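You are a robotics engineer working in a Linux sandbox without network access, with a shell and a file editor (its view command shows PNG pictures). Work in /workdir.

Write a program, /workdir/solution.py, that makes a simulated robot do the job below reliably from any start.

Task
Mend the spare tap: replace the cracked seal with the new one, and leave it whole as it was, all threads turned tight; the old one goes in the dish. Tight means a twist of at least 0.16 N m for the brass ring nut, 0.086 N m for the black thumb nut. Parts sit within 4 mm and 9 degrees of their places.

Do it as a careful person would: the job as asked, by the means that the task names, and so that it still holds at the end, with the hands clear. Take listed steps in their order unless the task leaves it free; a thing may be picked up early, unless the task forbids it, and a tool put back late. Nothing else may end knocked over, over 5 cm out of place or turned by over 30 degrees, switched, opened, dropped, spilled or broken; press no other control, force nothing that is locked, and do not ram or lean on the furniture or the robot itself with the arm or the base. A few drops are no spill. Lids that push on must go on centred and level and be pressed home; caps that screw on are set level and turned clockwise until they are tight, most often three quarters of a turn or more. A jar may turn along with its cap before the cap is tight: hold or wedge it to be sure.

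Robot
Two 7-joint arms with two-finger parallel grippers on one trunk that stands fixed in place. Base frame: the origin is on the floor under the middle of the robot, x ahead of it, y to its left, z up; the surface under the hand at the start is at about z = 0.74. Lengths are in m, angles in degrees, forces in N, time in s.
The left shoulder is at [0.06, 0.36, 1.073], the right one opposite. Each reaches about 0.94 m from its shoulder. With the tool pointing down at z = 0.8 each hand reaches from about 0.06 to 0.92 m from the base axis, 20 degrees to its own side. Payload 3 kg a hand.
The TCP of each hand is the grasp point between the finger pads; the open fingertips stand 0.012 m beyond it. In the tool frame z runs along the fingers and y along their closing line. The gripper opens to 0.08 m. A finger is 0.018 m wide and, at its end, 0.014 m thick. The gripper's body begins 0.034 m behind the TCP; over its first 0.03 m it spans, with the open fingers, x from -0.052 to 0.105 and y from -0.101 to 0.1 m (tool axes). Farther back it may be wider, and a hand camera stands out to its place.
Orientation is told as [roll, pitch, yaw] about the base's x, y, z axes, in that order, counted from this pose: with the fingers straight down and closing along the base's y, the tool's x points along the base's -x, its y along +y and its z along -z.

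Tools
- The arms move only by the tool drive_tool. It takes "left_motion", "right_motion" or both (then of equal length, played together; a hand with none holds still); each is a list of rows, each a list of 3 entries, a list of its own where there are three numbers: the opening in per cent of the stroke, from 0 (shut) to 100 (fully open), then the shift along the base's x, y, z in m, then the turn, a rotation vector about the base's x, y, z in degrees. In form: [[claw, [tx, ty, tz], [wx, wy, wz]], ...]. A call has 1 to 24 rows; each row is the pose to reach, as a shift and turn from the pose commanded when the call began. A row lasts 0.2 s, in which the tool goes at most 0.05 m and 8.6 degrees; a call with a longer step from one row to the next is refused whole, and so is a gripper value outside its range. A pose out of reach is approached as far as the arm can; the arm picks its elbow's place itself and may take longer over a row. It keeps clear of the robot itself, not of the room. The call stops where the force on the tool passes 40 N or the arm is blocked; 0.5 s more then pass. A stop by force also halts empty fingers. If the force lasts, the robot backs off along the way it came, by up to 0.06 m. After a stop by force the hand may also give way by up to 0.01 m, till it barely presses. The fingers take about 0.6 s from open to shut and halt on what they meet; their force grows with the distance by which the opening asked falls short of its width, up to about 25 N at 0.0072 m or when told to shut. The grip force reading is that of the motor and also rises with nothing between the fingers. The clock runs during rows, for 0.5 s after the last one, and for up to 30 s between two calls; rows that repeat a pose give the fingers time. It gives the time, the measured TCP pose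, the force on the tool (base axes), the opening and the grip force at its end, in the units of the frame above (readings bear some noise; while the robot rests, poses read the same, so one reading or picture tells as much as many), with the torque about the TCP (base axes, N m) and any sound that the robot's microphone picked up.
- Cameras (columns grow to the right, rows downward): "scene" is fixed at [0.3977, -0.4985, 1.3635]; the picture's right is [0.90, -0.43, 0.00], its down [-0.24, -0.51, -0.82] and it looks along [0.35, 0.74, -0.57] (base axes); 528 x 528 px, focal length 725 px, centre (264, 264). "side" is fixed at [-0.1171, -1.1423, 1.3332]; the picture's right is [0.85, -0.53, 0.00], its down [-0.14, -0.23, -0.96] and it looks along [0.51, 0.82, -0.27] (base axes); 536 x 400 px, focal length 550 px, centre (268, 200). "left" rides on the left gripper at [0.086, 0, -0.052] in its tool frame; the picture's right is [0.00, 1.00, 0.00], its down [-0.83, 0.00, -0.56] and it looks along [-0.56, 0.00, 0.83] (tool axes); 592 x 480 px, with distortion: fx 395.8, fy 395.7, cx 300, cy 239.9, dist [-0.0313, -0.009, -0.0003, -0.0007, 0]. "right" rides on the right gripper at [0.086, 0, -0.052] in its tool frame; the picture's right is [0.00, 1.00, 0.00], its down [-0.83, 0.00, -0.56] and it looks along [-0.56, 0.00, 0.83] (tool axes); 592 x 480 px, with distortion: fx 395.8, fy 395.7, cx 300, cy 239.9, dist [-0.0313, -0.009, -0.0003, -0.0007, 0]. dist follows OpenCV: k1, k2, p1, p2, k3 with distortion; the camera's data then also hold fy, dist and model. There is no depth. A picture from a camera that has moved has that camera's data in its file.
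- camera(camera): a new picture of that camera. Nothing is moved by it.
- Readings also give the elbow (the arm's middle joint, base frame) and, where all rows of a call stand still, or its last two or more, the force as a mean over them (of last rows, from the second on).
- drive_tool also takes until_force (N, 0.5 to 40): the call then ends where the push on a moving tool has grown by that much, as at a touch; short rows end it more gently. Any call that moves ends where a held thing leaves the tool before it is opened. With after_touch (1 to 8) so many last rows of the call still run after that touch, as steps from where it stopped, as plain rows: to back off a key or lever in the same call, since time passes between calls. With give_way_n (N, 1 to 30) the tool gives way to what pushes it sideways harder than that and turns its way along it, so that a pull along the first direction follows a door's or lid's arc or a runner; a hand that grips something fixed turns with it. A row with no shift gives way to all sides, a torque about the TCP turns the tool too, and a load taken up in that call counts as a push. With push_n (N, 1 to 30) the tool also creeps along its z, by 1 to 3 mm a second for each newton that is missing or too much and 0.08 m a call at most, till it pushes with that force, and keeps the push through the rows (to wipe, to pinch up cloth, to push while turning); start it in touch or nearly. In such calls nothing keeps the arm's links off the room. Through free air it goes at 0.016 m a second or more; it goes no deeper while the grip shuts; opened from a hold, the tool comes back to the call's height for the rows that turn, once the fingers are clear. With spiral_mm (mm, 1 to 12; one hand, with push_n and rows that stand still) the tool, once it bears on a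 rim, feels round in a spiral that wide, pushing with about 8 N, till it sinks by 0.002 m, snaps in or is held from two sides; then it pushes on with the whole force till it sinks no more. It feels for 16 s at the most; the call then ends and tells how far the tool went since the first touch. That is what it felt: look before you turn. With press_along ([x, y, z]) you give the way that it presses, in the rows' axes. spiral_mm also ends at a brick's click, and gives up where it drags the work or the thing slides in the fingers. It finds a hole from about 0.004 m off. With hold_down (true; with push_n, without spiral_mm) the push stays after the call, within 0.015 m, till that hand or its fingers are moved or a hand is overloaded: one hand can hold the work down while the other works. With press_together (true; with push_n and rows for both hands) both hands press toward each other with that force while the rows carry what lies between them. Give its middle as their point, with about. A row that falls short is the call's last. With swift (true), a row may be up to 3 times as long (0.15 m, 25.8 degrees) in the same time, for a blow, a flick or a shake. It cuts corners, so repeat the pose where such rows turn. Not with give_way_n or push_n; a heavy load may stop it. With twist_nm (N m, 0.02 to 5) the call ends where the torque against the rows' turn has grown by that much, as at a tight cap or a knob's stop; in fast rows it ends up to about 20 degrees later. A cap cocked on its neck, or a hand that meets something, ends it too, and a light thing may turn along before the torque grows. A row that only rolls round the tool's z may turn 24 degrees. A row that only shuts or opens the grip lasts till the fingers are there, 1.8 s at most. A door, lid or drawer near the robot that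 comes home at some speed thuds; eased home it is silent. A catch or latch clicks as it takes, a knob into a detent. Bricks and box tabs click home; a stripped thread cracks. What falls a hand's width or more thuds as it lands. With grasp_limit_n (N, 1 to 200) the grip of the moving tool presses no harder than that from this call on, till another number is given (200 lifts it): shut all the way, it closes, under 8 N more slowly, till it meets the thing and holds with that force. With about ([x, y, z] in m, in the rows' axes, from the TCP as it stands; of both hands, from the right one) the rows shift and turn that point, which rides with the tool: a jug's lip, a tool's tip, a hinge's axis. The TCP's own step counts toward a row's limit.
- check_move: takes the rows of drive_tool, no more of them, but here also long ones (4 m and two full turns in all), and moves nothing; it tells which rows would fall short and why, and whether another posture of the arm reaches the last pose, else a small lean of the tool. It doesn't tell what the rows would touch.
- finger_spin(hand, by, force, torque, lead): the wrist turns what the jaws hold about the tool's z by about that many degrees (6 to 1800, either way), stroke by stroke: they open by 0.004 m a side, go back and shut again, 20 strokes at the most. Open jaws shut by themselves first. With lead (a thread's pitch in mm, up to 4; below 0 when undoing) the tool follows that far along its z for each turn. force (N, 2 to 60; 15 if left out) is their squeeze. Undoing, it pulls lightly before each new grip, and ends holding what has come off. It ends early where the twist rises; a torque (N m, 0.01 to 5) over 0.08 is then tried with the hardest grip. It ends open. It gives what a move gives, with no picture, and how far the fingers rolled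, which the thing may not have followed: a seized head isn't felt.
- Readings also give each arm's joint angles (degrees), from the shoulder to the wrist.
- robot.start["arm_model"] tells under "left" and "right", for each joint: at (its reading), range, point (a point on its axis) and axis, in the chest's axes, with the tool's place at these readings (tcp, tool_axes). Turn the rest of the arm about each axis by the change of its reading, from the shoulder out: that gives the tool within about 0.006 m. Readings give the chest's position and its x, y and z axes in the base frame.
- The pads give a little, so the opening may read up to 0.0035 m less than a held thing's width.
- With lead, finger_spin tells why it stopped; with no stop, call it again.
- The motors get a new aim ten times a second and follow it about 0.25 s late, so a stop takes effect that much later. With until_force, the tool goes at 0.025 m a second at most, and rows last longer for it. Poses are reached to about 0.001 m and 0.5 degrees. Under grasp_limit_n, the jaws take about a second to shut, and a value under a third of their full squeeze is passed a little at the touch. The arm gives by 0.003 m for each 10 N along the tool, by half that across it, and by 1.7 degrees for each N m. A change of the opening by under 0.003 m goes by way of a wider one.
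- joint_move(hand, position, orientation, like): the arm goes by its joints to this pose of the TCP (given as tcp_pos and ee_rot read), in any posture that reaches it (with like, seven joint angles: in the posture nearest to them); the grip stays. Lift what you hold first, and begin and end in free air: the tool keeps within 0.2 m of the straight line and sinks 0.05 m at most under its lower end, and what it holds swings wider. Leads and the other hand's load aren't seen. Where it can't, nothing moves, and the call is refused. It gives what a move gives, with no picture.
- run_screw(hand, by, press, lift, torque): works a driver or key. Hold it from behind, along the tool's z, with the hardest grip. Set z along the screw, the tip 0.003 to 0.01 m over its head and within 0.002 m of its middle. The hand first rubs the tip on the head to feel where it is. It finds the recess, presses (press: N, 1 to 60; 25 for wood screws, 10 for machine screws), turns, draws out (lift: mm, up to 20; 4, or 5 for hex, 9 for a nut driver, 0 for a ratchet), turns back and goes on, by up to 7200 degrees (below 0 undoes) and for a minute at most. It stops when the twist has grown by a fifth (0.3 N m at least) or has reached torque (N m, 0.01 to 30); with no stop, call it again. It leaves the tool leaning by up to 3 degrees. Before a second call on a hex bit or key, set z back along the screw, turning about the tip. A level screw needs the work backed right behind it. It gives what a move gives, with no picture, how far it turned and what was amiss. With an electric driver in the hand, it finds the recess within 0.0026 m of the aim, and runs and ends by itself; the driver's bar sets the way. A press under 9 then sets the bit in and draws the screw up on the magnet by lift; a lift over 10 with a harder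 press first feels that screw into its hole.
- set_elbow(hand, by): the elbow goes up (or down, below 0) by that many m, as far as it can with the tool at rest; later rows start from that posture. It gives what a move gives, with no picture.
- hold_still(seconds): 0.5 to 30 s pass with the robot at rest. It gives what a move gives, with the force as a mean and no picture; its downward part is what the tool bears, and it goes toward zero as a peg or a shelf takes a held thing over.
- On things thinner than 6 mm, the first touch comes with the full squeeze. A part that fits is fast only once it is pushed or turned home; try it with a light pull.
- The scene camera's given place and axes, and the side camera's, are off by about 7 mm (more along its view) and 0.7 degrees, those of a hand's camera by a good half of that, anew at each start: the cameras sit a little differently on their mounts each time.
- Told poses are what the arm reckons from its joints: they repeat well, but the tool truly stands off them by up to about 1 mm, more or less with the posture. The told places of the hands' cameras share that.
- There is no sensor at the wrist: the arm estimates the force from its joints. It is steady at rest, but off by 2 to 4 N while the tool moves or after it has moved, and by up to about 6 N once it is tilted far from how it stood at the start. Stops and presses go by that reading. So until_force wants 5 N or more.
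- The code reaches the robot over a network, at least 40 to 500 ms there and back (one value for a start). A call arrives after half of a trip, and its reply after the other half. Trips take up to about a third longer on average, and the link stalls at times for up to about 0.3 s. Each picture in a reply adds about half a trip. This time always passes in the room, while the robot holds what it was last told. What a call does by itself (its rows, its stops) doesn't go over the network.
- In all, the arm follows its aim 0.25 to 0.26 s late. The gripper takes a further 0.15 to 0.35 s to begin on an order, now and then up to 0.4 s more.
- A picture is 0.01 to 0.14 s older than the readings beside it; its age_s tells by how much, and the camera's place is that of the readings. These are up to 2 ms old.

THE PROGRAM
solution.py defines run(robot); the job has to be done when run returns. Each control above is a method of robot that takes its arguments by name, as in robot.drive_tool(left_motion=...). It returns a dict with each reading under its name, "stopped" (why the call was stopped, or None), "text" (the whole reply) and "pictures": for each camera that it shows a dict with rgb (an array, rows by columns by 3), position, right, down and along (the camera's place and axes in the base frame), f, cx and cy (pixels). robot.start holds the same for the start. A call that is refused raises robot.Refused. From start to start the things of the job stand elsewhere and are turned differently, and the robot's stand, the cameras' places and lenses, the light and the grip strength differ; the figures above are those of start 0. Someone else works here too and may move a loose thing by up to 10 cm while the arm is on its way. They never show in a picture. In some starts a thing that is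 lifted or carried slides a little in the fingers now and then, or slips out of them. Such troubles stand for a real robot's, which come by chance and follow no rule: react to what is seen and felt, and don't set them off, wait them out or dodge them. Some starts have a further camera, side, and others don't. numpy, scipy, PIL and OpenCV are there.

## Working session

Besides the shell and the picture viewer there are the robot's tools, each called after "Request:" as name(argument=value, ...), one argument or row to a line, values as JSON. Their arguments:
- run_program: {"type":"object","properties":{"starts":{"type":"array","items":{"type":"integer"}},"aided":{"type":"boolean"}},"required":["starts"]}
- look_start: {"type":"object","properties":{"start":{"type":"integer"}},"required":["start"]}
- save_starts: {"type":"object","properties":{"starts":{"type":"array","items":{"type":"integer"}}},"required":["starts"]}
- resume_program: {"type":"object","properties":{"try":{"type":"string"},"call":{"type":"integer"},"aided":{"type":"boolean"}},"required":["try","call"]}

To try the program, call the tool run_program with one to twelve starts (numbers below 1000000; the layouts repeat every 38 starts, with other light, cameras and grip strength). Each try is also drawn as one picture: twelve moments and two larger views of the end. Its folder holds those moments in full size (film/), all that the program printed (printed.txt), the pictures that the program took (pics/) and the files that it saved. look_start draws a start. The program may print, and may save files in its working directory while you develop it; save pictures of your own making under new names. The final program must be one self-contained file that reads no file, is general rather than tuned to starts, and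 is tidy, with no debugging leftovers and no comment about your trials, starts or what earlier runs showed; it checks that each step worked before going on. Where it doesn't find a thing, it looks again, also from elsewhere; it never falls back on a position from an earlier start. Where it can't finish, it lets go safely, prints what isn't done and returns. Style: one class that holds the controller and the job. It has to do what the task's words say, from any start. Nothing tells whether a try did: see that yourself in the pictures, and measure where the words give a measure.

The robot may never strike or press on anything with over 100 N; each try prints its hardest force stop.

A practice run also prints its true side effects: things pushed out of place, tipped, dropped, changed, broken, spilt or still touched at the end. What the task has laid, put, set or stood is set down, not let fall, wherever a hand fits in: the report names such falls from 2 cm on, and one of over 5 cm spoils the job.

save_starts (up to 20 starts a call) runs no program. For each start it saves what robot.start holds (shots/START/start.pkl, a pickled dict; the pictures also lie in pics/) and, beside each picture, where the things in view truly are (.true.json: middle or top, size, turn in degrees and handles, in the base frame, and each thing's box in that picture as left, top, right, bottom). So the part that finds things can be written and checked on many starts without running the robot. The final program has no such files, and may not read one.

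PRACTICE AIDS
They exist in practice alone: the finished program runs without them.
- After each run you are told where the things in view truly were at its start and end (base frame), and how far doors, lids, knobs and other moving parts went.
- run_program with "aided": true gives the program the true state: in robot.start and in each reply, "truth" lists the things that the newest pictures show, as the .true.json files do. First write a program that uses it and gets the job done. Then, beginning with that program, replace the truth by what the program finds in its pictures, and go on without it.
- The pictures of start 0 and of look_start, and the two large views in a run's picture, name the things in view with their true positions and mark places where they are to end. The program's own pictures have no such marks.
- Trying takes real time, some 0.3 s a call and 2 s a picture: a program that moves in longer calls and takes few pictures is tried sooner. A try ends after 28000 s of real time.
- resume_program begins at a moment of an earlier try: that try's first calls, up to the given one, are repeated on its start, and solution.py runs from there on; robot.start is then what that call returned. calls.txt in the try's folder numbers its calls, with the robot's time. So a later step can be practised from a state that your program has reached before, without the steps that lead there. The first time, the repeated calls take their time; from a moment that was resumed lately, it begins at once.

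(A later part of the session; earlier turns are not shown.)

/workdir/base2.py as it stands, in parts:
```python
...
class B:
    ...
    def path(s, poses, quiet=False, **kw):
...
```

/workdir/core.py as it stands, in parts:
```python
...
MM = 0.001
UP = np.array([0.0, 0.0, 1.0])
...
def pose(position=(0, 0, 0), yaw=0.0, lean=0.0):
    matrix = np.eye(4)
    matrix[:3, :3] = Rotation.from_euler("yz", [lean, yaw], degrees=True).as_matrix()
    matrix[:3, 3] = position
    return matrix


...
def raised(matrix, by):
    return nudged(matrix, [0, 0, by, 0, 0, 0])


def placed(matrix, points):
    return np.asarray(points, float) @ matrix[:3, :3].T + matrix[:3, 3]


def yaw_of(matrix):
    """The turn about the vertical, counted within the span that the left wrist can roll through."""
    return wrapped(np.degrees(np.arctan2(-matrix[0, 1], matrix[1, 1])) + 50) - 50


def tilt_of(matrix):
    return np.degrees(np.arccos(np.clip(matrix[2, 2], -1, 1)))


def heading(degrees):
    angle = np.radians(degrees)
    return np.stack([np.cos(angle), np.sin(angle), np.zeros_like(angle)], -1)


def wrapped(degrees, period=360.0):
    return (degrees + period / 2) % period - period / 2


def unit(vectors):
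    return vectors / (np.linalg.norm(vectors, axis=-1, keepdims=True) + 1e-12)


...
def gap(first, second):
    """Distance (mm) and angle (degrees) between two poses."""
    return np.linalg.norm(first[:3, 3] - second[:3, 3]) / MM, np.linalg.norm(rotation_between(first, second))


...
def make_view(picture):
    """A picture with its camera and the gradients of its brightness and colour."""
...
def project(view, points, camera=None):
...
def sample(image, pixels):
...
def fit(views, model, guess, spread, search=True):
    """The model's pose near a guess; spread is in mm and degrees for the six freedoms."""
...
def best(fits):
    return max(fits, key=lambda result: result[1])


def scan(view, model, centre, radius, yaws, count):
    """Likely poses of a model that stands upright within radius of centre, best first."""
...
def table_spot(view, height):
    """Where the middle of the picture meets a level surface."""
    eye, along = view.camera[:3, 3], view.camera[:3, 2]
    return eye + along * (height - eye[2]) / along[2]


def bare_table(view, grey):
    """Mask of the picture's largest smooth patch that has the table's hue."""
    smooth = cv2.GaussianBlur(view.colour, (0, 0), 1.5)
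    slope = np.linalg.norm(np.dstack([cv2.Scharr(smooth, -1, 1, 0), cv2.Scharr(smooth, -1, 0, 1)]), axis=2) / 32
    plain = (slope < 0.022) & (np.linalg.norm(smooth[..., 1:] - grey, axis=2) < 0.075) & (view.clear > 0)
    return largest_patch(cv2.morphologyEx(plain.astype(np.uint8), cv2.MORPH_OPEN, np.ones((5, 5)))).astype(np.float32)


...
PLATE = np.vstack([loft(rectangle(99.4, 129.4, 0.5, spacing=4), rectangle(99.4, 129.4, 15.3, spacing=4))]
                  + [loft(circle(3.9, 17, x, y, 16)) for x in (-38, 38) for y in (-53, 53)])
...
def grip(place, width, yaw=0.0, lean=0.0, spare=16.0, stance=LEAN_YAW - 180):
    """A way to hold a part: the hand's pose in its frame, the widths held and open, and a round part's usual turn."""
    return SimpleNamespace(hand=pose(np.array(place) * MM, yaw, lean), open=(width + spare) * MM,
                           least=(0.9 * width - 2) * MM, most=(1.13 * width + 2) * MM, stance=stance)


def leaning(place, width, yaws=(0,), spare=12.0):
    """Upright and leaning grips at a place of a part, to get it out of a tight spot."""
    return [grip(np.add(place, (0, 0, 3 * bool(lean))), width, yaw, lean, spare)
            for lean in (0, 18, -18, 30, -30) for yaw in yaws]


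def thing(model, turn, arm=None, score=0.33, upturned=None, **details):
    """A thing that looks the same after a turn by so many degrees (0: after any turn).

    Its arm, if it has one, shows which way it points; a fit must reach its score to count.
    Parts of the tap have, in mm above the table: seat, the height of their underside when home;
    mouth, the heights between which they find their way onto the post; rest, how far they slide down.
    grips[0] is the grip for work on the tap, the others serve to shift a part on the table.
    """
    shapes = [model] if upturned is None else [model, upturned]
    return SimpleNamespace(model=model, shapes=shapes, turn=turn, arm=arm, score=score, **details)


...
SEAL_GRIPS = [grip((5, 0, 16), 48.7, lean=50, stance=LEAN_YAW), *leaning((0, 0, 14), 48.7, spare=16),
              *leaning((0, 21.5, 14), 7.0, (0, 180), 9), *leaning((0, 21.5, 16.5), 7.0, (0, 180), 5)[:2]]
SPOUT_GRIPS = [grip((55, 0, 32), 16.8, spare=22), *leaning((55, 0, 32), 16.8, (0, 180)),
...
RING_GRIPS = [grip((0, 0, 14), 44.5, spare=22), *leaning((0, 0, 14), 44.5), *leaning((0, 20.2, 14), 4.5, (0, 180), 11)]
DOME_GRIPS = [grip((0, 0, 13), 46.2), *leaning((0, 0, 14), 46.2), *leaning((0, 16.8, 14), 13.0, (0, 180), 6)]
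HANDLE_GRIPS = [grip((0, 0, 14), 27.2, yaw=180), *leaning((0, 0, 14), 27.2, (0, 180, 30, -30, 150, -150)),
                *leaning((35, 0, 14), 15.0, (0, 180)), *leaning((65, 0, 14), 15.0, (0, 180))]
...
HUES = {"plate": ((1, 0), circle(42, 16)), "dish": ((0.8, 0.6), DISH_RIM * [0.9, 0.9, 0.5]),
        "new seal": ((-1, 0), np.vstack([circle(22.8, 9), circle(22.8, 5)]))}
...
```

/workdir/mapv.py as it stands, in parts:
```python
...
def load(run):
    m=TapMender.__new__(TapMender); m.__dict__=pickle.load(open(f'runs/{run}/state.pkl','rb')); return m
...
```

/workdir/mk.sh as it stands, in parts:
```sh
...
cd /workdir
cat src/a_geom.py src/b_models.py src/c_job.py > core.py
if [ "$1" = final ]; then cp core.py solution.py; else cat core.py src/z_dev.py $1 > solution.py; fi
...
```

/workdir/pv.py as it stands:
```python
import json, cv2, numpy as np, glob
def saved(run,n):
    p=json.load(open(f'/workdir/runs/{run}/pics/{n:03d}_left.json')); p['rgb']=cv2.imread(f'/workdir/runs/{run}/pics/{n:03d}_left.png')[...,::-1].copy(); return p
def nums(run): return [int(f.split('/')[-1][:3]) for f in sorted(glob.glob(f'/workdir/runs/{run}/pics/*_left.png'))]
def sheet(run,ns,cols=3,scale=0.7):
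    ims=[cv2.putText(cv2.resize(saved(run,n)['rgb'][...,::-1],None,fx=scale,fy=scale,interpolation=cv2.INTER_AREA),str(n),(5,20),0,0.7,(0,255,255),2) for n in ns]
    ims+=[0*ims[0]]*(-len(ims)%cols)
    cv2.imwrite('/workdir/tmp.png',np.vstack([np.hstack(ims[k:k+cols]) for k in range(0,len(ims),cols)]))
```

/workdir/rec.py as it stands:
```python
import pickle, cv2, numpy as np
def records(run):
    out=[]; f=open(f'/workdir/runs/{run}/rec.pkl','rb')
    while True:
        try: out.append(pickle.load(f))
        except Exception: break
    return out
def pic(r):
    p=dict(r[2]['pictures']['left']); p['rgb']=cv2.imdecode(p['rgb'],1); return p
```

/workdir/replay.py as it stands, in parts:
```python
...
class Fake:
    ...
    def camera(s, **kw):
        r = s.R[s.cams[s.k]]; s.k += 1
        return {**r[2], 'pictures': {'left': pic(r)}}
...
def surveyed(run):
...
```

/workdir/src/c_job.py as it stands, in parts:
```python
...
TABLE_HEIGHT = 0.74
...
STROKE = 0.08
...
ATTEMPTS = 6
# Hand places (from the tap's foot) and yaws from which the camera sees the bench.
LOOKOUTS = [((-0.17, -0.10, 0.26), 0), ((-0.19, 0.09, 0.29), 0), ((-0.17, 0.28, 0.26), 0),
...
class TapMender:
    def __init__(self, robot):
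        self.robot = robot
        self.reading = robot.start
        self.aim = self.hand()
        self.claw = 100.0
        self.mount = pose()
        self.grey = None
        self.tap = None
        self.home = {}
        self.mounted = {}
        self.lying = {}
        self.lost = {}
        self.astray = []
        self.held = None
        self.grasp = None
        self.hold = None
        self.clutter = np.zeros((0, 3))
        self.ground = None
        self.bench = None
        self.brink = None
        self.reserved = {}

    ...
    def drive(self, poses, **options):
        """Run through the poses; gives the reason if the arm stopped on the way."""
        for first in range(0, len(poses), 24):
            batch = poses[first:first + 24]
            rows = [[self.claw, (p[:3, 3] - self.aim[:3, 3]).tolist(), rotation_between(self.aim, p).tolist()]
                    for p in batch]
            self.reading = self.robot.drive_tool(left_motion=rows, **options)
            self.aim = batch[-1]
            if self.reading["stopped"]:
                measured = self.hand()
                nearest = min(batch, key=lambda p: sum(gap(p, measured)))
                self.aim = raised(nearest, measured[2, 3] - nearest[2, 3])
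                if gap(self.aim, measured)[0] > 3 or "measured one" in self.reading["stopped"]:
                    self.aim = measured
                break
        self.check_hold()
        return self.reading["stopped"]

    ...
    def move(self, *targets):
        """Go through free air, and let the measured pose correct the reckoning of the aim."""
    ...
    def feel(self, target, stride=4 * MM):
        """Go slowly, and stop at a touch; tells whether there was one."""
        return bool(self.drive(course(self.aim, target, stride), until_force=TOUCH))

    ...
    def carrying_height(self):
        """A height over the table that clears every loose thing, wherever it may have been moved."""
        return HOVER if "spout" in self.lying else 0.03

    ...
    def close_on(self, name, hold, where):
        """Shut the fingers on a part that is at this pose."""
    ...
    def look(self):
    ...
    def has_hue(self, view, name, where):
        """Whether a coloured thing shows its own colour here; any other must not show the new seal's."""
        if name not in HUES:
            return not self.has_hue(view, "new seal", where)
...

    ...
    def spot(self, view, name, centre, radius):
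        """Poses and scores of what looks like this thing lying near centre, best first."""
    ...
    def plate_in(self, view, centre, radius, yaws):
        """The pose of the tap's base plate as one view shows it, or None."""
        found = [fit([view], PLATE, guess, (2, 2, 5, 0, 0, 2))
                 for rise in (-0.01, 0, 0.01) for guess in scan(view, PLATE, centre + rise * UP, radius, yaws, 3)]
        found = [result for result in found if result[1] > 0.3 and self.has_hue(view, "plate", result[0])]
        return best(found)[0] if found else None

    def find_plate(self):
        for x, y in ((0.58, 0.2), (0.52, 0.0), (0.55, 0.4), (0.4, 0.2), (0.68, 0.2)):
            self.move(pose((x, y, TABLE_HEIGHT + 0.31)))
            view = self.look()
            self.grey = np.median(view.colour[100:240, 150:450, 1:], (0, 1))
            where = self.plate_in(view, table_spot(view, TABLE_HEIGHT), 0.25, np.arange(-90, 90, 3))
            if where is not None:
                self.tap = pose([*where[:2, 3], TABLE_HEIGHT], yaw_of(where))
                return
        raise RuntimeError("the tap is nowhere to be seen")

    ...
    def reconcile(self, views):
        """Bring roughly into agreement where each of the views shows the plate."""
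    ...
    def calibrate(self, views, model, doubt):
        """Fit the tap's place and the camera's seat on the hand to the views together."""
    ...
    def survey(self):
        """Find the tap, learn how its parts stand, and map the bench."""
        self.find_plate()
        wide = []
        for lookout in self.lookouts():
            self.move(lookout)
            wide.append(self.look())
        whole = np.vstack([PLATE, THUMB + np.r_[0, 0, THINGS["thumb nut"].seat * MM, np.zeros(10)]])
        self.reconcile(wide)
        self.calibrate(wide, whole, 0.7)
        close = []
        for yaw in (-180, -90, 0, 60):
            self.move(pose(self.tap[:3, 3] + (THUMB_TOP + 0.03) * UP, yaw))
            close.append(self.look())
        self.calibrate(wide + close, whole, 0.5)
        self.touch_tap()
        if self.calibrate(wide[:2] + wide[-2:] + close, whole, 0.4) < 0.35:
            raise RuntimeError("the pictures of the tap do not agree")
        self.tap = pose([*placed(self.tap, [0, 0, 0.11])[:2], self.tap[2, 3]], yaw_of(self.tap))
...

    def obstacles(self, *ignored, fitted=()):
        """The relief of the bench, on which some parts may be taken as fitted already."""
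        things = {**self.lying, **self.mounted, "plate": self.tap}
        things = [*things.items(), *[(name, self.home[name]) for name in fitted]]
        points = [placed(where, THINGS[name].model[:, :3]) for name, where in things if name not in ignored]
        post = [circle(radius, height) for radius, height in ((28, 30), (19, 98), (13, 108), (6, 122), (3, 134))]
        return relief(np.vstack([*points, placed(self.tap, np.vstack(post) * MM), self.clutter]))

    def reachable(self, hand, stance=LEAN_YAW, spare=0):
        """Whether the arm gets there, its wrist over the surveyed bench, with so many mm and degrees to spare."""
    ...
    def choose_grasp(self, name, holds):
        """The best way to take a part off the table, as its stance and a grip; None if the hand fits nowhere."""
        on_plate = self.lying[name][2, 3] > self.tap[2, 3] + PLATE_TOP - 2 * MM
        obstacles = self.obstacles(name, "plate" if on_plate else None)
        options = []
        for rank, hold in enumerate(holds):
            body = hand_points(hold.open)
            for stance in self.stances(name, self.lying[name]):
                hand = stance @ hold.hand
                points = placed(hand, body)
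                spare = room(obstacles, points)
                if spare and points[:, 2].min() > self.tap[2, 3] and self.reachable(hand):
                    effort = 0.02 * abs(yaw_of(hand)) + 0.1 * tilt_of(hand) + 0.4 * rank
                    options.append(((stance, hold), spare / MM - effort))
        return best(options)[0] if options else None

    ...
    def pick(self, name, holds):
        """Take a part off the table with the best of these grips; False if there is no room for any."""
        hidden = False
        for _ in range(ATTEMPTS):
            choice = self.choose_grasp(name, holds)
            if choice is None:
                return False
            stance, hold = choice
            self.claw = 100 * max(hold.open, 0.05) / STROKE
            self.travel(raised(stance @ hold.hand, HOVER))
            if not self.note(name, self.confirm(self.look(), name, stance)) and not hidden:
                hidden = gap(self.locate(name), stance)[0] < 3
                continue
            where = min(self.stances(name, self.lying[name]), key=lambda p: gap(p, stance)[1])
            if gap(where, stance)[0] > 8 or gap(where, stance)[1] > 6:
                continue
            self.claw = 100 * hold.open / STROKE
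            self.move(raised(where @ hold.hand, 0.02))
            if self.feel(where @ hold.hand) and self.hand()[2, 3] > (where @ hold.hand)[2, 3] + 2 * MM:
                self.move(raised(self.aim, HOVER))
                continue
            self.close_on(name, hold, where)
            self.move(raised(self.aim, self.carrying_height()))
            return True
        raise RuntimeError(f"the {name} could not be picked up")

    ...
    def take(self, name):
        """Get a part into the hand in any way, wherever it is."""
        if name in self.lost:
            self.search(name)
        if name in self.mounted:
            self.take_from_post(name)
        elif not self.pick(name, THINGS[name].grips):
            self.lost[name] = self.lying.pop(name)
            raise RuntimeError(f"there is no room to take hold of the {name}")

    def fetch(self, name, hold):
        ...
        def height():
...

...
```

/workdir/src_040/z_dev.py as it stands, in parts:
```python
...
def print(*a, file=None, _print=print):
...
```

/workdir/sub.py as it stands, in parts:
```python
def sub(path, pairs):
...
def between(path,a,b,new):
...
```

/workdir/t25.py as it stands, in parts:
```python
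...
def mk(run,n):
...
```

View /workdir/runs/040_start316/film.png

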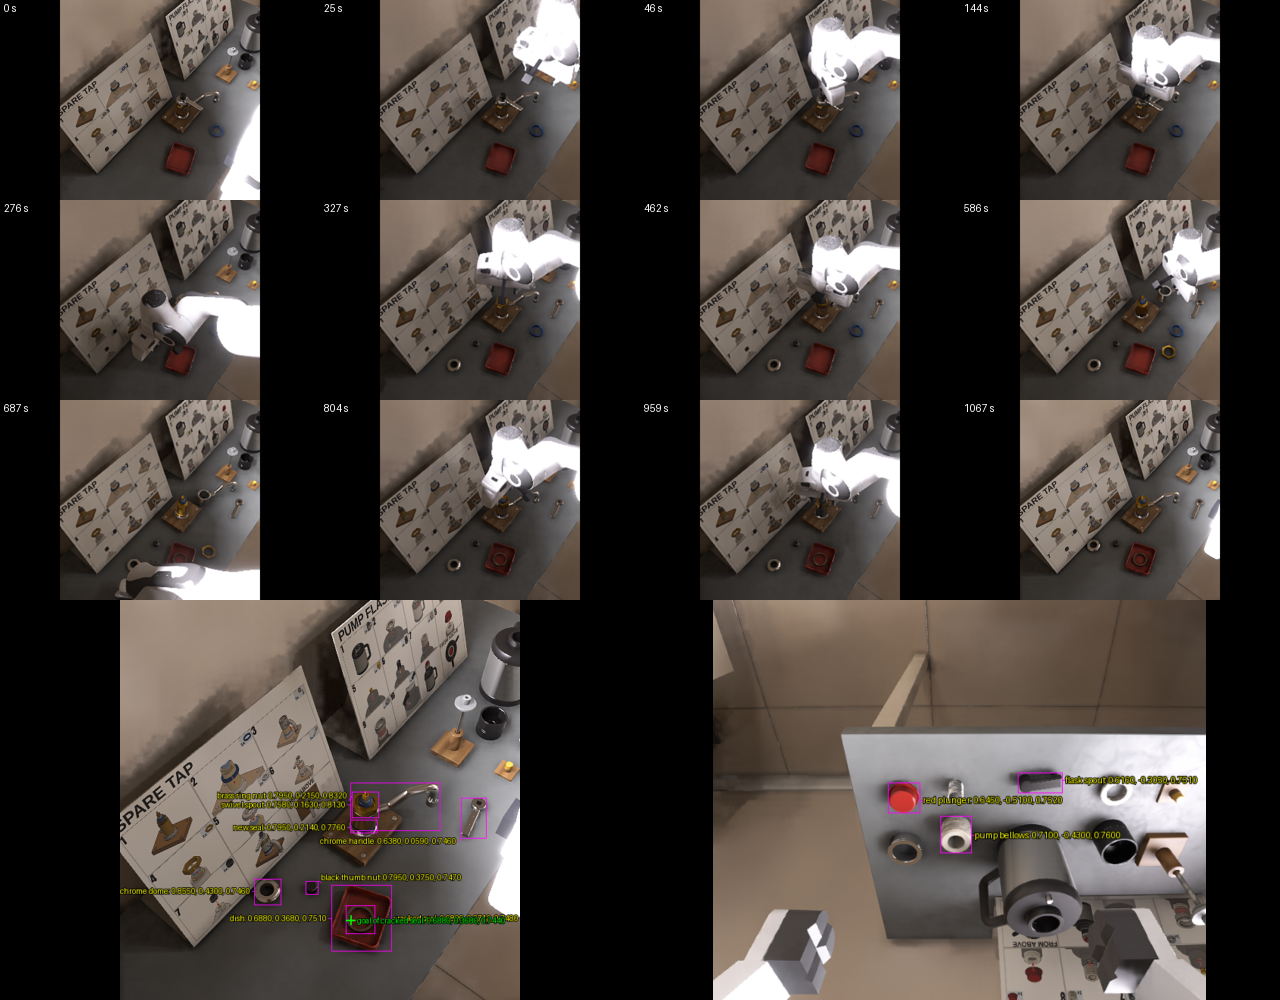

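```bash
cd /workdir && python3 -c "
from pv import *
r='040_start316'; N=nums(r); 
for n in N[-22:]: p=saved(r,n); print(n,np.round(p['position'],3),np.round(p['along'],2))
sheet(r,N[-15:-3],4,0.55)"; sed -n 222,275p runs/040_start316/calls.txt | tr '\n' ';' | sed 's/drive_tool/d/g'
```

```text
194 [0.782 0.133 0.9  ] [-0.28 -0.49 -0.83]
200 [0.814 0.242 0.979] [-0.33 -0.46 -0.82]
206 [0.814 0.242 0.864] [-0.33 -0.46 -0.82]
209 [0.814 0.242 0.972] [-0.32 -0.46 -0.83]
213 [0.582 0.212 0.882] [ 0.28  0.49 -0.83]
219 [0.751 0.142 0.961] [ 0.28  0.49 -0.83]
224 [0.753 0.141 0.902] [ 0.28  0.49 -0.83]
232 [0.709 0.215 0.933] [ 0.56  0.   -0.83]
244 [0.709 0.215 0.926] [ 0.56  0.   -0.83]
251 [0.751 0.142 0.973] [ 0.29  0.48 -0.83]
253 [0.719 0.486 0.881] [ 0.56 -0.   -0.83]
261 [0.658 0.476 1.043] [ 0.56 -0.   -0.83]
263 [0.735 0.421 0.964] [ 0.55  0.05 -0.83]
265 [0.744 0.447 0.856] [ 0.79  0.   -0.61]
271 [0.745 0.447 0.856] [ 0.79  0.   -0.61]
276 [0.746 0.448 0.856] [ 0.79  0.   -0.61]
287 [0.659 0.475 1.042] [ 0.56  0.   -0.83]
289 [0.748 0.421 0.963] [ 0.56  0.05 -0.83]
293 [0.659 0.476 1.043] [ 0.56  0.   -0.83]
295 [0.748 0.421 0.962] [ 0.56  0.05 -0.83]
299 [0.659 0.475 1.043] [ 0.56  0.01 -0.83]
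301 [0.748 0.422 0.964] [ 0.56  0.05 -0.83]
222 974.2 s camera;223 978.5 s d;224 978.7 s camera;225 980.2 s d;226 982.0 s d;227 983.8 s d;228 985.6 s d;229 986.7 s d;230 994.8 s d;231 996.8 s d;232 997.0 s camera;233 999.8 s d;234 999.9 s camera;235 1002.8 s d;236 1003.0 s camera;237 1004.4 s d;238 1006.5 s d;239 1007.8 s d;240 1009.3 s d;241 1009.5 s camera;242 1010.9 s d;243 1013.1 s d;244 1014.3 s d;245 1016.3 s d;246 1016.4 s camera;247 1017.9 s d;248 1019.7 s d;249 1021.0 s d;250 1022.6 s d;251 1024.2 s d;252 1031.8 s d;253 1034.0 s d;254 1035.1 s d;255 1035.9 s d;256 1037.3 s d;257 1037.5 s camera;258 1040.3 s d;259 1040.5 s camera;260 1042.1 s d;261 1044.0 s d;262 1046.2 s d;263 1046.3 s camera;264 1049.2 s d;265 1049.3 s camera;266 1051.0 s d;267 1052.8 s d;268 1055.2 s d;269 1055.4 s camera;270 1058.3 s d;271 1058.5 s camera;272 1060.2 s d;273 1062.0 s d;274 1062.8 s d;275 1067.3 s d;
```

View /workdir/tmp.png

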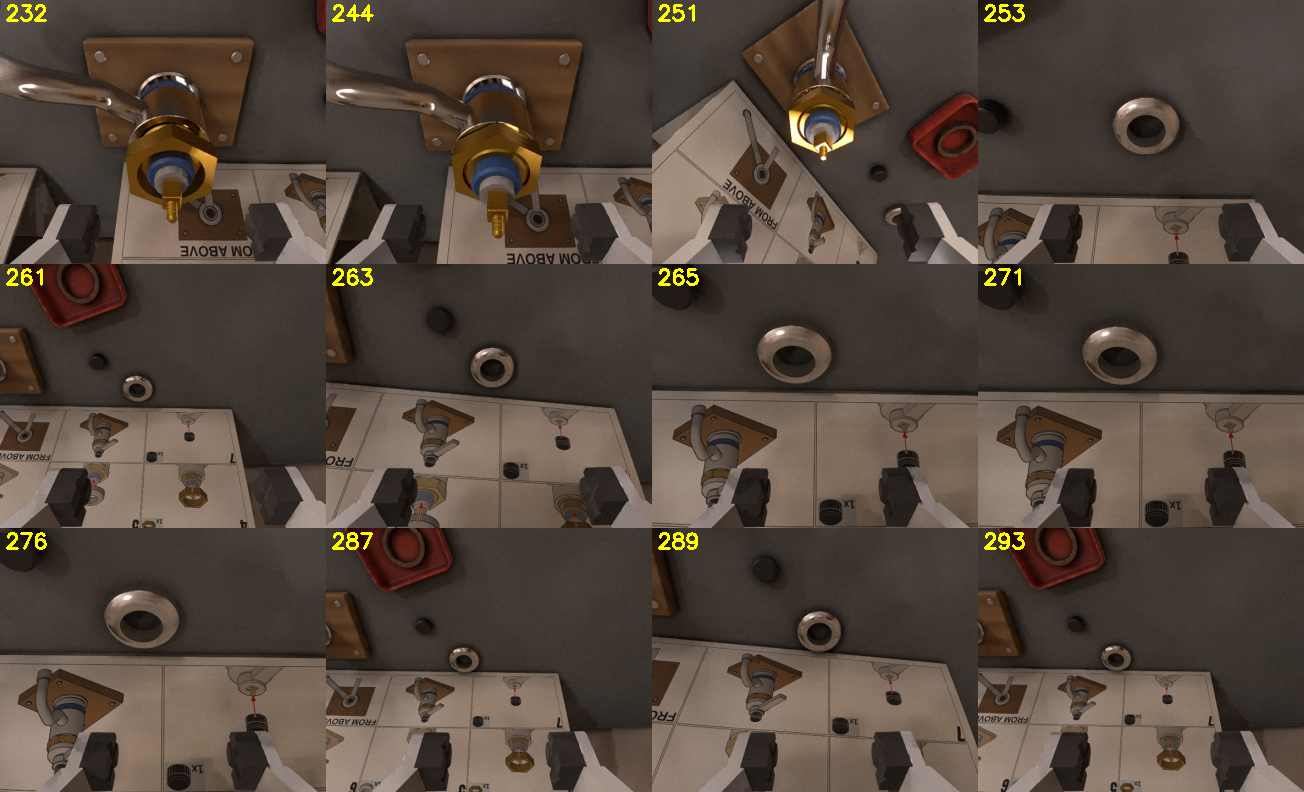

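```bash
cd /workdir && cat > t26.py <<'E'
from t25 import *
import sys, glob, os
runs=sorted(os.path.basename(d) for p in sys.argv[1:] for d in glob.glob(f'runs/{p}*'))
for r in runs:
    N=nums(r)
    if len(N)<2: continue
    m,v=mk(r,N[1]); T=[];F=[]
    for rise in (-0.01,0,0.01):
        for g in scan(v,PLATE,table_spot(v,0.74)+rise*UP,0.25,np.arange(-90,90,3),3):
            w,q=fit([v],PLATE,g,(2,2,5,0,0,2))
            hue,pts=HUES['plate']; t=sample(v.colour,project(v,placed(w,pts*MM)))[:,1:]-m.grey
            ok=abs(w[0,3]-.795)<.02 and min(abs(w[1,3]-y) for y in (.115,.165,.215,.065))<.012 and abs(wrapped(yaw_of(w),180))<4
            (T if ok else F).append((round(q,2),round(float(np.mean((t@hue>0.08)&(unit(t)@hue>0.8))),2)))
    print(r[:3],r[9:],'T',*max(T or [(0,0)]),'F',*max(F or [(0,0)]),end=' | ',flush=True)
E
(python3 t26.py 030 032 033 040 > o1.txt &  python3 t26.py 02 038 039 > o2.txt; wait); cat o1.txt o2.txt
```

```text
030 0 T 0.63 0.79 F 0.51 0.81 | 030 10 T 0.55 0.83 F 0.32 0.85 | 030 13 T 0.55 0.83 F 0.36 0.85 | 030 14 T 0.64 0.77 F 0.5 0.71 | 030 15 T 0.66 0.75 F 0.35 0.69 | 030 2 T 0.59 0.88 F 0.44 0.79 | 030 24 T 0.63 0.77 F 0.47 0.75 | 030 3 T 0.53 0.81 F 0.42 0.77 | 030 36 T 0 0 F 0.47 0.9 | 030 5 T 0.63 0.73 F 0.44 0.81 | 030 6 T 0.54 0.85 F 0.37 0.4 | 030 8 T 0.65 0.75 F 0.32 0.58 | 032 0 T 0.63 0.79 F 0.51 0.81 | 032 16 T 0.53 0.75 F 0.3 0.56 | 032 17 T 0.66 0.83 F 0.33 0.69 | 032 18 T 0.72 0.81 F 0.45 0.79 | 032 19 T 0.66 0.75 F 0.5 0.73 | 032 21 T 0.68 0.75 F 0.34 0.85 | 032 22 T 0.6 0.75 F 0.32 0.52 | 032 24 T 0.65 0.77 F 0.47 0.75 | 032 3 T 0.54 0.81 F 0.42 0.77 | 032 33 T 0.63 0.92 F 0.44 0.79 | 032 37 T 0.65 0.79 F 0.32 0.44 | 032 74 T 0 0 F 0.45 0.9 | 033 0 T 0.63 0.79 F 0.51 0.79 | 033 19 T 0.64 0.75 F 0.49 0.73 | 033 22 T 0.62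 0.75 F 0.45 0.71 | 033 3 T 0.55 0.81 F 0.43 0.77 | 033 39 T 0.59 0.75 F 0.45 0.71 | 033 42 T 0.73 0.79 F 0.41 0.85 | 033 45 T 0.5 0.85 F 0.33 0.65 | 033 47 T 0.58 0.83 F 0.39 0.81 | 033 49 T 0.56 0.83 F 0.44 0.88 | 033 50 T 0.64 0.75 F 0.29 0.94 | 033 58 T 0.67 0.56 F 0.23 0.94 | 033 61 T 0.67 0.75 F 0.48 0.69 | 040 304 T 0.51 0.85 F 0.41 0.69 | 040 306 T 0.54 0.92 F 0.35 0.73 | 040 307 T 0.49 0.88 F 0.3 0.69 | 040 308 T 0.56 0.88 F 0.43 0.94 | 040 310 T 0.6 0.81 F 0.46 0.77 | 040 311 T 0.66 0.79 F 0.35 0.69 | 040 314 T 0.57 0.83 F 0.42 0.85 | 040 315 T 0.55 0.81 F 0.37 0.77 | 040 316 T 0.47 0.83 F 0.42 0.04 | 040 317 T 0.7 0.75 F 0.54 0.81 | 040 318 T 0.56 0.85 F 0.39 0.79 | 040 319 T 0.66 0.31 F 0.33 0.71 | 023 0 T 0.65 0.79 F 0.52 0.79 | 023 11 T 0.62 0.81 F 0.32 0.65 | 023 12 T 0.65 0.75 F 0.29 0.98 | 023 20 T 0.68 0.79 F 0.26 0.88 | 023 23 T 0.64 0.75 F 0.49 0.75 | 023 24 T 0.65 0.77 F 0.49 0.73 | 023 31 T 0.57 0.79 F 0.38 0.71 | 023 36 T 0 0 F 0.43 0.9 | 023 4 T 0.59 0.88 F 0.46 0.9 | 023 9 T 0.63 0.77 F 0.48 0.79 | 024 0 T 0.63 0.79 F 0.5 0.77 | 024 36 T 0 0 F 0.47 0.9 | 025 0 T 0.63 0.79 F 0.5 0.77 | 025 36 T 0 0 F 0.45 0.88 | 026 1 T 0.65 0.81 F 0.29 0.77 | 026 36 T 0 0 F 0.45 0.88 | 027 1 T 0.63 0.79 F 0.31 0.77 | 027 7 T 0.6 0.75 F 0.35 0.54 | 028 7 T 0.59 0.75 F 0.35 0.54 | 029 1 T 0.64 0.79 F 0.27 0.85 | 029 7 T 0.6 0.75 F 0.35 0.54 | 038 25 T 0.55 0.77 F 0.4 0.77 | 038 26 T 0.56 0.9 F 0.37 0.52 | 038 27 T 0.6 0.77 F 0.46 0.79 | 038 28 T 0.66 0.73 F 0.45 0.77 | 038 29 T 0.67 0.75 F 0.48 0.77 | 038 30 T 0.7 0.79 F 0.26 1.0 | 038 32 T 0.51 0.83 F 0.39 0.38 | 038 34 T 0.68 0.75 F 0.4 0.81 | 038 35 T 0.65 0.75 F 0.47 0.75 | 038 46 T 0.56 0.81 F 0.33 0.79 | 038 60 T 0.68 0.75 F 0.29 0.94 | 038 85 T 0.62 0.77 F 0.47 0.77 | 039 191 T 0.61 0.77 F 0.45 0.79 | 039 195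 T 0.5 0.77 F 0.38 0.79 | 039 198 T 0.65 0.75 F 0.5 0.81 | 039 199 T 0.65 0.81 F 0.46 0.79 | 039 209 T 0.62 0.77 F 0.44 0.73 | 039 212 T 0.7 0.77 F 0.4 0.69 | 039 215 T 0.68 0.75 F 0.53 0.79 | 039 218 T 0.63 0.79 F 0.44 0.75 | 039 222 T 0.5 0.81 F 0.43 0.38 | 039 223 T 0.69 0.81 F 0.51 0.81 | 039 225 T 0.64 0.75 F 0.5 0.73 | 039 227 T 0.57 0.77 F 0.28 0.4 | 
```

```bash
cd /workdir && python3 - <<'E'
import json,glob,collections
C=collections.Counter()
for s in range(38):
    for f in glob.glob(f'shots/{s}/pics/*scene*.true.json'):
        d=json.load(open(f)); T={t['name']:t for t in d['things']}
        if 'black thumb nut' in T: C[tuple(T['black thumb nut']['centre'][:2])+(T['chrome handle']['yaw'],)]+=1
print(C)
E
sed -i 's/ok=abs(w\[0,3\]-.795)<.02.*/ok=abs(w[0,3]-.81)<.06 and .08<w[1,3]<.25 and abs(wrapped(yaw_of(w),180))<8/; s/print(r\[:3\].*/R.append((r,max(T or [(0,0)]),max(F or [(0,0)])))/; s/^for r in runs:/R=[]\nfor r in runs:/' t26.py
cat >> t26.py <<'E'
print('lowest true',sorted(R,key=lambda x:x[1])[:5]); print('highest false',sorted(R,key=lambda x:x[2])[-6:])
E
(python3 t26.py 030 032 033 040 > o1.txt &  python3 t26.py 02 038 039 > o2.txt; wait); cat o1.txt o2.txt; python3 replay.py 030_start36 032_start74 039_start195 038_start32 039_start222
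```

```text
Counter({(0.795, 0.115, -90.0): 29, (0.795, 0.165, -90.0): 6, (0.795, 0.215, -90.0): 2, (0.845, 0.215, -90.0): 1})
lowest true [('032_start74', (np.float64(0.45), 0.9), (np.float64(0.27), 0.88)), ('040_start316', (np.float64(0.47), 0.83), (np.float64(0.42), 0.04)), ('030_start36', (np.float64(0.47), 0.9), (np.float64(0.32), 0.9)), ('040_start307', (np.float64(0.49), 0.88), (np.float64(0.3), 0.69)), ('033_start45', (np.float64(0.5), 0.85), (np.float64(0.33), 0.65))]
highest false [('030_start14', (np.float64(0.64), 0.77), (np.float64(0.5), 0.71)), ('032_start19', (np.float64(0.66), 0.75), (np.float64(0.5), 0.73)), ('033_start0', (np.float64(0.63), 0.79), (np.float64(0.51), 0.79)), ('030_start0', (np.float64(0.63), 0.79), (np.float64(0.51), 0.81)), ('032_start0', (np.float64(0.63), 0.79), (np.float64(0.51), 0.81)), ('040_start317', (np.float64(0.7), 0.75), (np.float64(0.54), 0.81))]
lowest true [('023_start36', (np.float64(0.43), 0.9), (np.float64(0.31), 1.0)), ('025_start36', (np.float64(0.45), 0.88), (np.float64(0.31), 1.0)), ('026_start36', (np.float64(0.45), 0.88), (np.float64(0.31), 1.0)), ('024_start36', (np.float64(0.47), 0.9), (np.float64(0.32), 0.9)), ('039_start195', (np.float64(0.5), 0.77), (np.float64(0.38), 0.79))]
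highest false [('024_start0', (np.float64(0.63), 0.79), (np.float64(0.5), 0.77)), ('025_start0', (np.float64(0.63), 0.79), (np.float64(0.5), 0.77)), ('039_start198', (np.float64(0.65), 0.75), (np.float64(0.5), 0.81)), ('039_start223', (np.float64(0.69), 0.81), (np.float64(0.51), 0.81)), ('023_start0', (np.float64(0.65), 0.79), (np.float64(0.52), 0.79)), ('039_start215', (np.float64(0.68), 0.75), (np.float64(0.53), 0.79))]
030_start36 [0.45, 0.49, 0.49] [846.2 215.1 740. ] [-4.9 -0.3  2.2] None {'dish': array([715., 284.]), 'new seal': array([678., 146.])} [-124.9, -179.5] 21.1
032_start74 [0.45, 0.46, 0.46] [845.3 214.6 740. ] [ 0.5  0.9 -6.2] None {'dish': array([712., 283.]), 'new seal': array([676., 146.])} [-124.8, -180.3] 22.8
039_start195 [0.49, 0.51, 0.51] [794.2 114.9 740. ] [ 0.4  2.  -4.8] None {'dish': array([748., 284.]), 'new seal': array([655.,  60.])} [-124.8, -180.0] 20.2
038_start32 [0.5, 0.51, 0.51] [795.8 114.  740. ] [-2.3  0.8 -5. ] None {'dish': array([700., 275.]), 'new seal': array([631.,   5.])} [-125.0, -180.0] 23.2
039_start222 [0.45, 0.48, 0.48] [794.6 115.2 740. ] [-2.   4.1  3.9] None {'dish': array([699., 276.]), 'new seal': array([630.,   7.])} [-125.3, -180.0] 20.8
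```

```bash
cd /workdir && python3 - <<'E'
import json,glob,collections
C=collections.Counter()
for s in range(38):
    T={}
    for f in glob.glob(f'shots/{s}/pics/*.true.json'):
        T.update({t['name']:t for t in json.load(open(f))['things']})
    tap=T['black thumb nut']['centre']
    for k,t in T.items():
        if 'leaflet' in k or ('centre' in t and t['centre'][0]>tap[0]+0.02 and abs(t['centre'][1])<0.7): C[(k,round(t['centre'][0]-tap[0],3),round(t['centre'][1]-tap[1],3),t['centre'][2],tuple(t['size']),t.get('tilt'),tuple(t.get('foot_top_z',())))]+=1
for k,v in C.items(): print(k,v)
E
cat mapv.py | head -30
```

```text
('flask leaflet', 0.162, -0.36, 0.883, (0.42, 0.145, 0.287), 0, (0.74, 1.027)) 9
import sys,pickle,time
from types import SimpleNamespace
import core
from core import *
def load(run):
    m=TapMender.__new__(TapMender); m.__dict__=pickle.load(open(f'runs/{run}/state.pkl','rb')); return m
def plot(m,extra=[],S=1000):
    im=np.full((560,900,3),255,np.uint8)
    def P(p): return (int((0.6-p[1])*S),int((1.0-p[0])*S))
    for p in m.bench: cv2.circle(im,P(p),2,(170,230,170),-1)
    for p in m.clutter[np.argsort(m.clutter[:,2])]: cv2.circle(im,P(p),4,(0,int(max(0,220-(p[2]-.74)*1400)),255),-1)
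    for n,w in {**m.lying,**m.mounted,'plate':m.tap}.items():
        for p in placed(w,THINGS[n].model[:,:3]): cv2.circle(im,P(p),1,(200,0,0),-1)
    for pts in extra:
        for p in pts: im[np.clip(P(p)[1],0,559),np.clip(P(p)[0],0,899)]=0
    return im
def plan(m,verbose=True):
    t=time.time(); m.reserve_places(); out=[]
    for n in STACK+['old seal']:
        h=THINGS[n].grips[0]; m.mounted.pop(n)
        w=m.choose_place(n,h.hand,h); m.lying[n]=w
        out.append(f'{n} {np.round(w[:2,3],3)} h{yaw_of(w@h.hand):.0f}')
    rooms={}
    for n,hs in [('old seal',[RIM_GRIP]),('new seal',SEAL_GRIPS[:1]),('new seal',SEAL_GRIPS)]+[(n,THINGS[n].grips[:1]) for n in STACK[::-1]]:
        st,h,r=m.choose_grasp(n,hs); rooms[n+str(len(hs))]=round(r*1e3)
    if verbose: print(out,rooms,round(time.time()-t,1))
    return rooms
if __name__=='__main__':
    ims=[]
    for r in sys.argv[1:]:
```

```bash
cd /workdir && cat > t27.py <<'E'
from pv import *
from core import *
r='040_start319'; S=cv2.SIFT_create(contrastThreshold=0.01); P=[]
def ray(v,px):
    K=np.array([[v.focal[0],0,v.centre[0]],[0,v.focal[1],v.centre[1]],[0,0,1]]); u=cv2.undistortPoints(np.float64(px)[:,None],K,np.float64(v.lens))[:,0]
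    return unit(np.c_[u,np.ones(len(u))]@v.camera[:3,:3].T)
for a,b in ((7,9),(9,11),(21,23),(23,25)):
    pa,pb=saved(r,a),saved(r,b); va,vb=make_view(pa),make_view(pb)
    (ka,da),(kb,db)=[S.detectAndCompute(cv2.cvtColor(p['rgb'],cv2.COLOR_RGB2GRAY),None) for p in (pa,pb)]
    M=[m for m,n in cv2.BFMatcher().knnMatch(da,db,k=2) if m.distance<0.75*n.distance]
    A=ray(va,[ka[m.queryIdx].pt for m in M]); B=ray(vb,[kb[m.trainIdx].pt for m in M])
    for x,y in zip(A,B):
        t,res,*_=np.linalg.lstsq(np.c_[x,-y],vb.camera[:3,3]-va.camera[:3,3],rcond=None); p=va.camera[:3,3]+t[0]*x
        if res[0]<0.003**2 and .86<p[0]<1.1 and .73<p[2]<1.05: P.append(p)
P=np.array(P)
for _ in range(3):
    c=np.polyfit(P[:,2]-.74,P[:,0],1); e=P[:,0]-np.polyval(c,P[:,2]-.74); P=P[abs(e)<2*e.std()]
print(len(P),c,e.std(),P[:,2].min(),P[:,2].max())
E
python3 t27.py
```

```text
220 [0.34751752 0.86008287] 0.0062297127472140295 0.7473953715214314 0.9062244008927708
```

```bash
cd /workdir && cat > t27.py <<'E'
from replay import *
from core import *
S=cv2.SIFT_create(contrastThreshold=0.01); P=[]
def ray(v,px):
    K=np.array([[v.focal[0],0,v.centre[0]],[0,v.focal[1],v.centre[1]],[0,0,1]]); u=cv2.undistortPoints(np.float64(px)[:,None],K,np.float64(v.lens))[:,0]
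    return unit(np.c_[u,np.ones(len(u))]@v.camera[:3,:3].T)
m=surveyed('039_start212'); V=[]
for n in m.robot.cams[:12]:
    p=pic(m.robot.R[n]); v=make_view(p); v.camera=v.told@m.mount; V.append((v,*S.detectAndCompute(cv2.cvtColor(p['rgb'],cv2.COLOR_RGB2GRAY),None)))
for a in range(12):
  for b in range(a):
    (va,ka,da),(vb,kb,db)=V[a],V[b]
    M=[m for m,n in cv2.BFMatcher().knnMatch(da,db,k=2) if m.distance<0.7*n.distance]
    if not M or np.linalg.norm(va.camera[:3,3]-vb.camera[:3,3])<0.1: continue
    A=ray(va,[ka[m.queryIdx].pt for m in M]); B=ray(vb,[kb[m.trainIdx].pt for m in M])
    for x,y in zip(A,B):
        t,res,*_=np.linalg.lstsq(np.c_[x,-y],vb.camera[:3,3]-va.camera[:3,3],rcond=None); p=va.camera[:3,3]+t[0]*x
        if len(res) and res[0]<0.001**2 and .85<p[0]<1.1 and .73<p[2]<1.05 and p[1]>.08: P.append(p)
P=np.array(P)
for _ in range(4):
    c=np.polyfit(P[:,2]-.74,P[:,0],1); e=P[:,0]-np.polyval(c,P[:,2]-.74); P=P[abs(e)<2*e.std()]
print(len(P),c,e.std(),P[:,2].min(),P[:,2].max())
C=m.clutter[(m.clutter[:,1]>.15)&(m.clutter[:,0]>.82)]
for z in np.unique(C[:,2]): print(round(z,2),round(C[C[:,2]==z,0].min(),3),np.percentile([C[(C[:,2]==z)&(C[:,1]==y),0].min(initial=1) for y in np.unique(C[:,1])],50).round(3),end=' | ')
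E
python3 t27.py
```

```text
513 [0.31479008 0.86559884] 0.0019226065625917279 0.749386678332112 0.8860212062405394
0.74 0.865 0.865 | 0.76 0.865 0.865 | 0.78 0.865 0.865 | 0.8 0.865 0.865 | 0.82 0.865 0.865 | 0.84 0.865 0.865 | 0.86 0.865 0.865 | 0.88 0.865 0.865 | 0.9 0.865 0.865 | 
```

```bash
cd /workdir && python3 - <<'E'
from sub import *
J='src/c_job.py'; B='src/b_models.py'; A='src/a_geom.py'
sub(A,[
("from types import SimpleNamespace\n","from itertools import cycle\nfrom types import SimpleNamespace\n"),
('''def bare_table(view, grey):''','''def table_hue(view):
    """The hue of the upper middle of a picture, where the table lies when the hand is before the tap."""
    return np.median(view.colour[100:240, 150:450, 1:], (0, 1))


def bare_table(view, grey):'''),
])
between(B,"def leaning(","def thing(",'''def leaning(place, width, yaws=(0,), spare=12.0, leans=(0, 15, -15, 30, -22)):
    """Upright and leaning grips with the fingertips at a place of a part, to get it out of a tight spot."""
    return [grip(place + 9 * np.sin(np.radians(lean)) * heading(yaw) + 2.5 * bool(lean) * UP, width, yaw, lean, spare)
            for lean in leans for yaw in yaws]


''')
sub(B,[
("*leaning((0, 21.5, 16.5), 7.0, (0, 180), 5)[:2]]","*leaning((0, 21.5, 16.5), 7.0, (0, 180), 5, leans=[0])]"),
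("*leaning((0, 16.8, 14), 13.0, (0, 180), 6)]","\n              *leaning((0, 16.8, 14), 13.0, (0, 180), 6, leans=[0])]"),
("*leaning((0, 0, 14), 46.2), \n","*leaning((0, 0, 13.5), 46.2),\n"),
])
sub(J,[
("# Hand places (from the tap's foot)","# Things that stand behind the tap lean back by at least this much for their height.\nBACK_SLOPE = 0.25\n# Hand places from which to look for the tap.\nVANTAGES = [(0.58, 0.2), (0.55, 0.07), (0.55, 0.35), (0.45, 0.2), (0.68, 0.2), (0.5, -0.1)]\n# Hand places (from the tap's foot)"),
("        self.grey = None\n","        self.vantages = cycle(VANTAGES)\n        self.grey = None\n"),
("        self.held = None\n        self.grasp = None\n","        self.missed = []\n        self.held = None\n        self.grasp = None\n"),
('''        """The pose of the tap's base plate as one view shows it, or None."""
''','''        """The pose of the tap's base plate as one view shows it, or None; glare may hide its colour."""
'''),
('''        found = [result for result in found if result[1] > 0.3 and self.has_hue(view, "plate", result[0])]
        return best(found)[0] if found else None
''','''        found = [(where, score + 0.12 * self.has_hue(view, "plate", where)) for where, score in found]
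        return best(found)[0] if found and best(found)[1] > 0.44 else None
'''),
('''        for x, y in ((0.58, 0.2), (0.52, 0.0), (0.55, 0.4), (0.4, 0.2), (0.68, 0.2)):
            self.move(pose((x, y, TABLE_HEIGHT + 0.31)))
            view = self.look()
            self.grey = np.median(view.colour[100:240, 150:450, 1:], (0, 1))
''','''        """Look for the tap afresh, each time from another place."""
        self.mount = pose()
        for _ in VANTAGES:
            self.move(pose((*next(self.vantages), TABLE_HEIGHT + 0.31)))
            view = self.look()
            self.grey = table_hue(view)
'''),
('''        self.reconcile(wide)
        self.calibrate(wide, whole, 0.7)
''','''        self.grey = table_hue(wide[1])
        self.reconcile(wide)
        if self.calibrate(wide, whole, 0.7) < 0.3:
            raise RuntimeError("what was taken for the tap does not look like it from elsewhere")
'''),
('''    def obstacles(self, *ignored, fitted=()):
        """The relief of the bench, on which some parts may be taken as fitted already."""
''','''    def obstacles(self, *ignored, fitted=(), slope=0.0):
        """The relief of the bench; some parts may be taken as fitted already, and the back as sloping."""
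        clutter = self.clutter.copy()
        clutter[:, 0] += slope * (clutter[:, 2] - self.tap[2, 3]) * (clutter[:, 0] > self.tap[0, 3] + 0.04)
'''),
("placed(self.tap, np.vstack(post) * MM), self.clutter]))","placed(self.tap, np.vstack(post) * MM), clutter]))"),
('''        """The best way to take a part off the table, as its stance and a grip; None if the hand fits nowhere."""
''','''        """The best way to take a part off the table that has not just failed, as its stance and a grip; or None."""
'''),
('''"plate" if on_plate else None)''','''"plate" if on_plate else None, slope=BACK_SLOPE)'''),
('''                if spare and points[:, 2].min() > self.tap[2, 3] and self.reachable(hand):
                    effort = 0.02 * abs(yaw_of(hand)) + 0.1 * tilt_of(hand) + 0.4 * rank
                    options.append(((stance, hold), spare / MM - effort))
''','''                fresh = all(np.greater(gap(hand, missed), (6, 20)).any() for missed in self.missed)
                if spare and fresh and points[:, 2].min() > self.tap[2, 3] and self.reachable(hand):
                    effort = 0.01 * abs(yaw_of(hand)) + 0.1 * tilt_of(hand) + 0.4 * rank
                    options.append(((stance, hold), (spare + min(spare, 9 * MM)) / 2 / MM - effort))
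'''),
('''            self.claw = 100 * hold.open / STROKE
            self.move(raised(where @ hold.hand, 0.02))
            if self.feel(''','''            self.claw = 100 * hold.open / STROKE
            self.missed.append(where @ hold.hand)
            self.move(raised(where @ hold.hand, 0.02))
            if self.feel('''),
('''            self.close_on(name, hold, where)
            self.move(raised(self.aim, self.carrying_height()))
''','''            self.close_on(name, hold, where)
            self.missed.clear()
            self.move(raised(self.aim, self.carrying_height()))
'''),
('''            self.lost[name] = self.lying.pop(name)
            raise RuntimeError(f"there is no room''','''            self.lost[name] = self.lying.pop(name)
            self.missed.clear()
            raise RuntimeError(f"there is no room'''),
])
E
./mk.sh; awk 'length>120{print FILENAME": "FNR": "length}' core.py; sed -n '/^RIM_GRIP/,/^THINGS/p' core.py; cat src/y_thumb.py | head -40
cat > t28.py <<'E'
from t25 import *
r='040_start319'
for n in (3,32):
    m,v=mk(r,n); w=m.plate_in(v,table_spot(v,0.74),0.25,np.arange(-90,90,3)); print(np.round(w[:3,3]*1e3),yaw_of(w))
E
python3 t28.py; python3 replay.py 030_start36 039_start195 039_start222 033_start58
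```

```text
RIM_GRIP = grip((0, 21.5, 14), 7.0, spare=9)
SEAL_GRIPS = [grip((5, 0, 16), 48.7, lean=50, stance=LEAN_YAW), *leaning((0, 0, 14), 48.7, spare=16),
              *leaning((0, 21.5, 14), 7.0, (0, 180), 9), *leaning((0, 21.5, 16.5), 7.0, (0, 180), 5, leans=[0])]
SPOUT_GRIPS = [grip((55, 0, 32), 16.8, spare=22), *leaning((55, 0, 32), 16.8, (0, 180)),
               *leaning((41, 0, 24), 16.8, (0, 180)), *leaning((21.5, 0, 46), 7.0, (90, -90))]
RING_GRIPS = [grip((0, 0, 14), 44.5, spare=22), *leaning((0, 0, 14), 44.5), *leaning((0, 20.2, 14), 4.5, (0, 180), 11)]
DOME_GRIPS = [grip((0, 0, 13), 46.2), *leaning((0, 0, 13.5), 46.2),
              *leaning((0, 16.8, 14), 13.0, (0, 180), 6, leans=[0])]
HANDLE_GRIPS = [grip((0, 0, 14), 27.2, yaw=180), *leaning((0, 0, 14), 27.2, (0, 180, 30, -30, 150, -150)),
                *leaning((35, 0, 14), 15.0, (0, 180)), *leaning((65, 0, 14), 15.0, (0, 180))]
THUMB_GRIPS = [grip((0, 0, 14.5), 20.0), *leaning((0, 0, 14.5), 20.0),
               grip((5, 0, 17), 20.0, lean=50, spare=10, stance=LEAN_YAW)]
TIP_GRIPS = [grip((0, 0, 17), 20.0, lean=lean, spare=8, stance=TIP_YAW) for lean in (-22, 50)]
THINGS = {


class _Drop(_Proxy):
    armed = False
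    def drive_tool(s, **kw):
        call = _Proxy.__getattr__(s, 'drive_tool'); m = s.m; rows = kw.get('left_motion')
        if s.armed and m.held and rows and len(rows) > 4:
            s.armed = False; k = int(s.rng.integers(1, len(rows) * 0.7))
            wide = min(100, 100 * (m.width() + 0.008) / STROKE)
            part = rows[:k] + [[wide, *r[1:]] for r in rows[k:k + 3]]
            part += [[wide, *part[-1][1:]]] * (k + 3 - len(part))
            _l(f'>> DROP {m.held} at row {k} of {len(rows)}')
            print(f'  >> dropping the {m.held}')
            call(left_motion=part)
            rep = dict(call(left_motion=[[0, [0, 0, 0], [0, 0, 0]]]))
            rep['stopped'] = 'the held thing left the tool; the commanded pose is now the measured one'
            return rep
        return call(**kw)
def run(robot):
    p = _Drop(robot); m = p.m = TapMender(p); t = _time.time(); c = _time.process_time()
    p.rng = np.random.default_rng(int(p.start['pictures']['scene']['rgb'].sum()) % 100000)
    name = 'thumb nut'
    def nosearch(n): raise ValueError('lost')
    m.search = nosearch
    def up():
        for _ in range(3):
            m.fetch(name, THUMB_GRIPS[0])
            m.travel(m.above_post(m.work_stance(name, m.home[name], m.grasp, 60)) @ m.grasp)
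            view = m.look(); m.measure_grasp(view)
            if not m.shows_bore(view): return
            print('  upside down'); m.turn_over()
        raise RuntimeError('not righted')
    m.move_right_hand_aside(); m.survey(); m.reserve_places(); m.remove(name)
    for k in range(3):
        print('cycle', k)
        up(); m.turn_over()
    _l('tap', _p(m.tap))
[793. 218. 740.] 0.2991274789418128
[793. 218. 740.] 0.32332530427220263
030_start36 [0.45, 0.49, 0.5] [846.2 215.1 740. ] [-4.9 -0.3  2.2] None {'dish': array([715., 284.]), 'new seal': array([678., 146.])} [-124.9, -179.5] 24.5
039_start195 [0.49, 0.51, 0.51] [794.2 114.9 740. ] [ 0.4  2.  -4.8] None {'dish': array([748., 284.]), 'new seal': array([655.,  60.])} [-124.8, -180.0] 24.5
039_start222 [0.45, 0.48, 0.48] [794.6 115.2 740. ] [-2.   4.1  3.9] None {'dish': array([699., 276.]), 'new seal': array([630.,   7.])} [-125.3, -180.0] 23.6
033_start58 [0.47, 0.49, 0.51] [795.6 165.  740. ] [-8.8  1.3 -5.5] None {'dish': array([797., 363.]), 'new seal': array([662., 220.])} [-125.0, -179.6] 23.6
```

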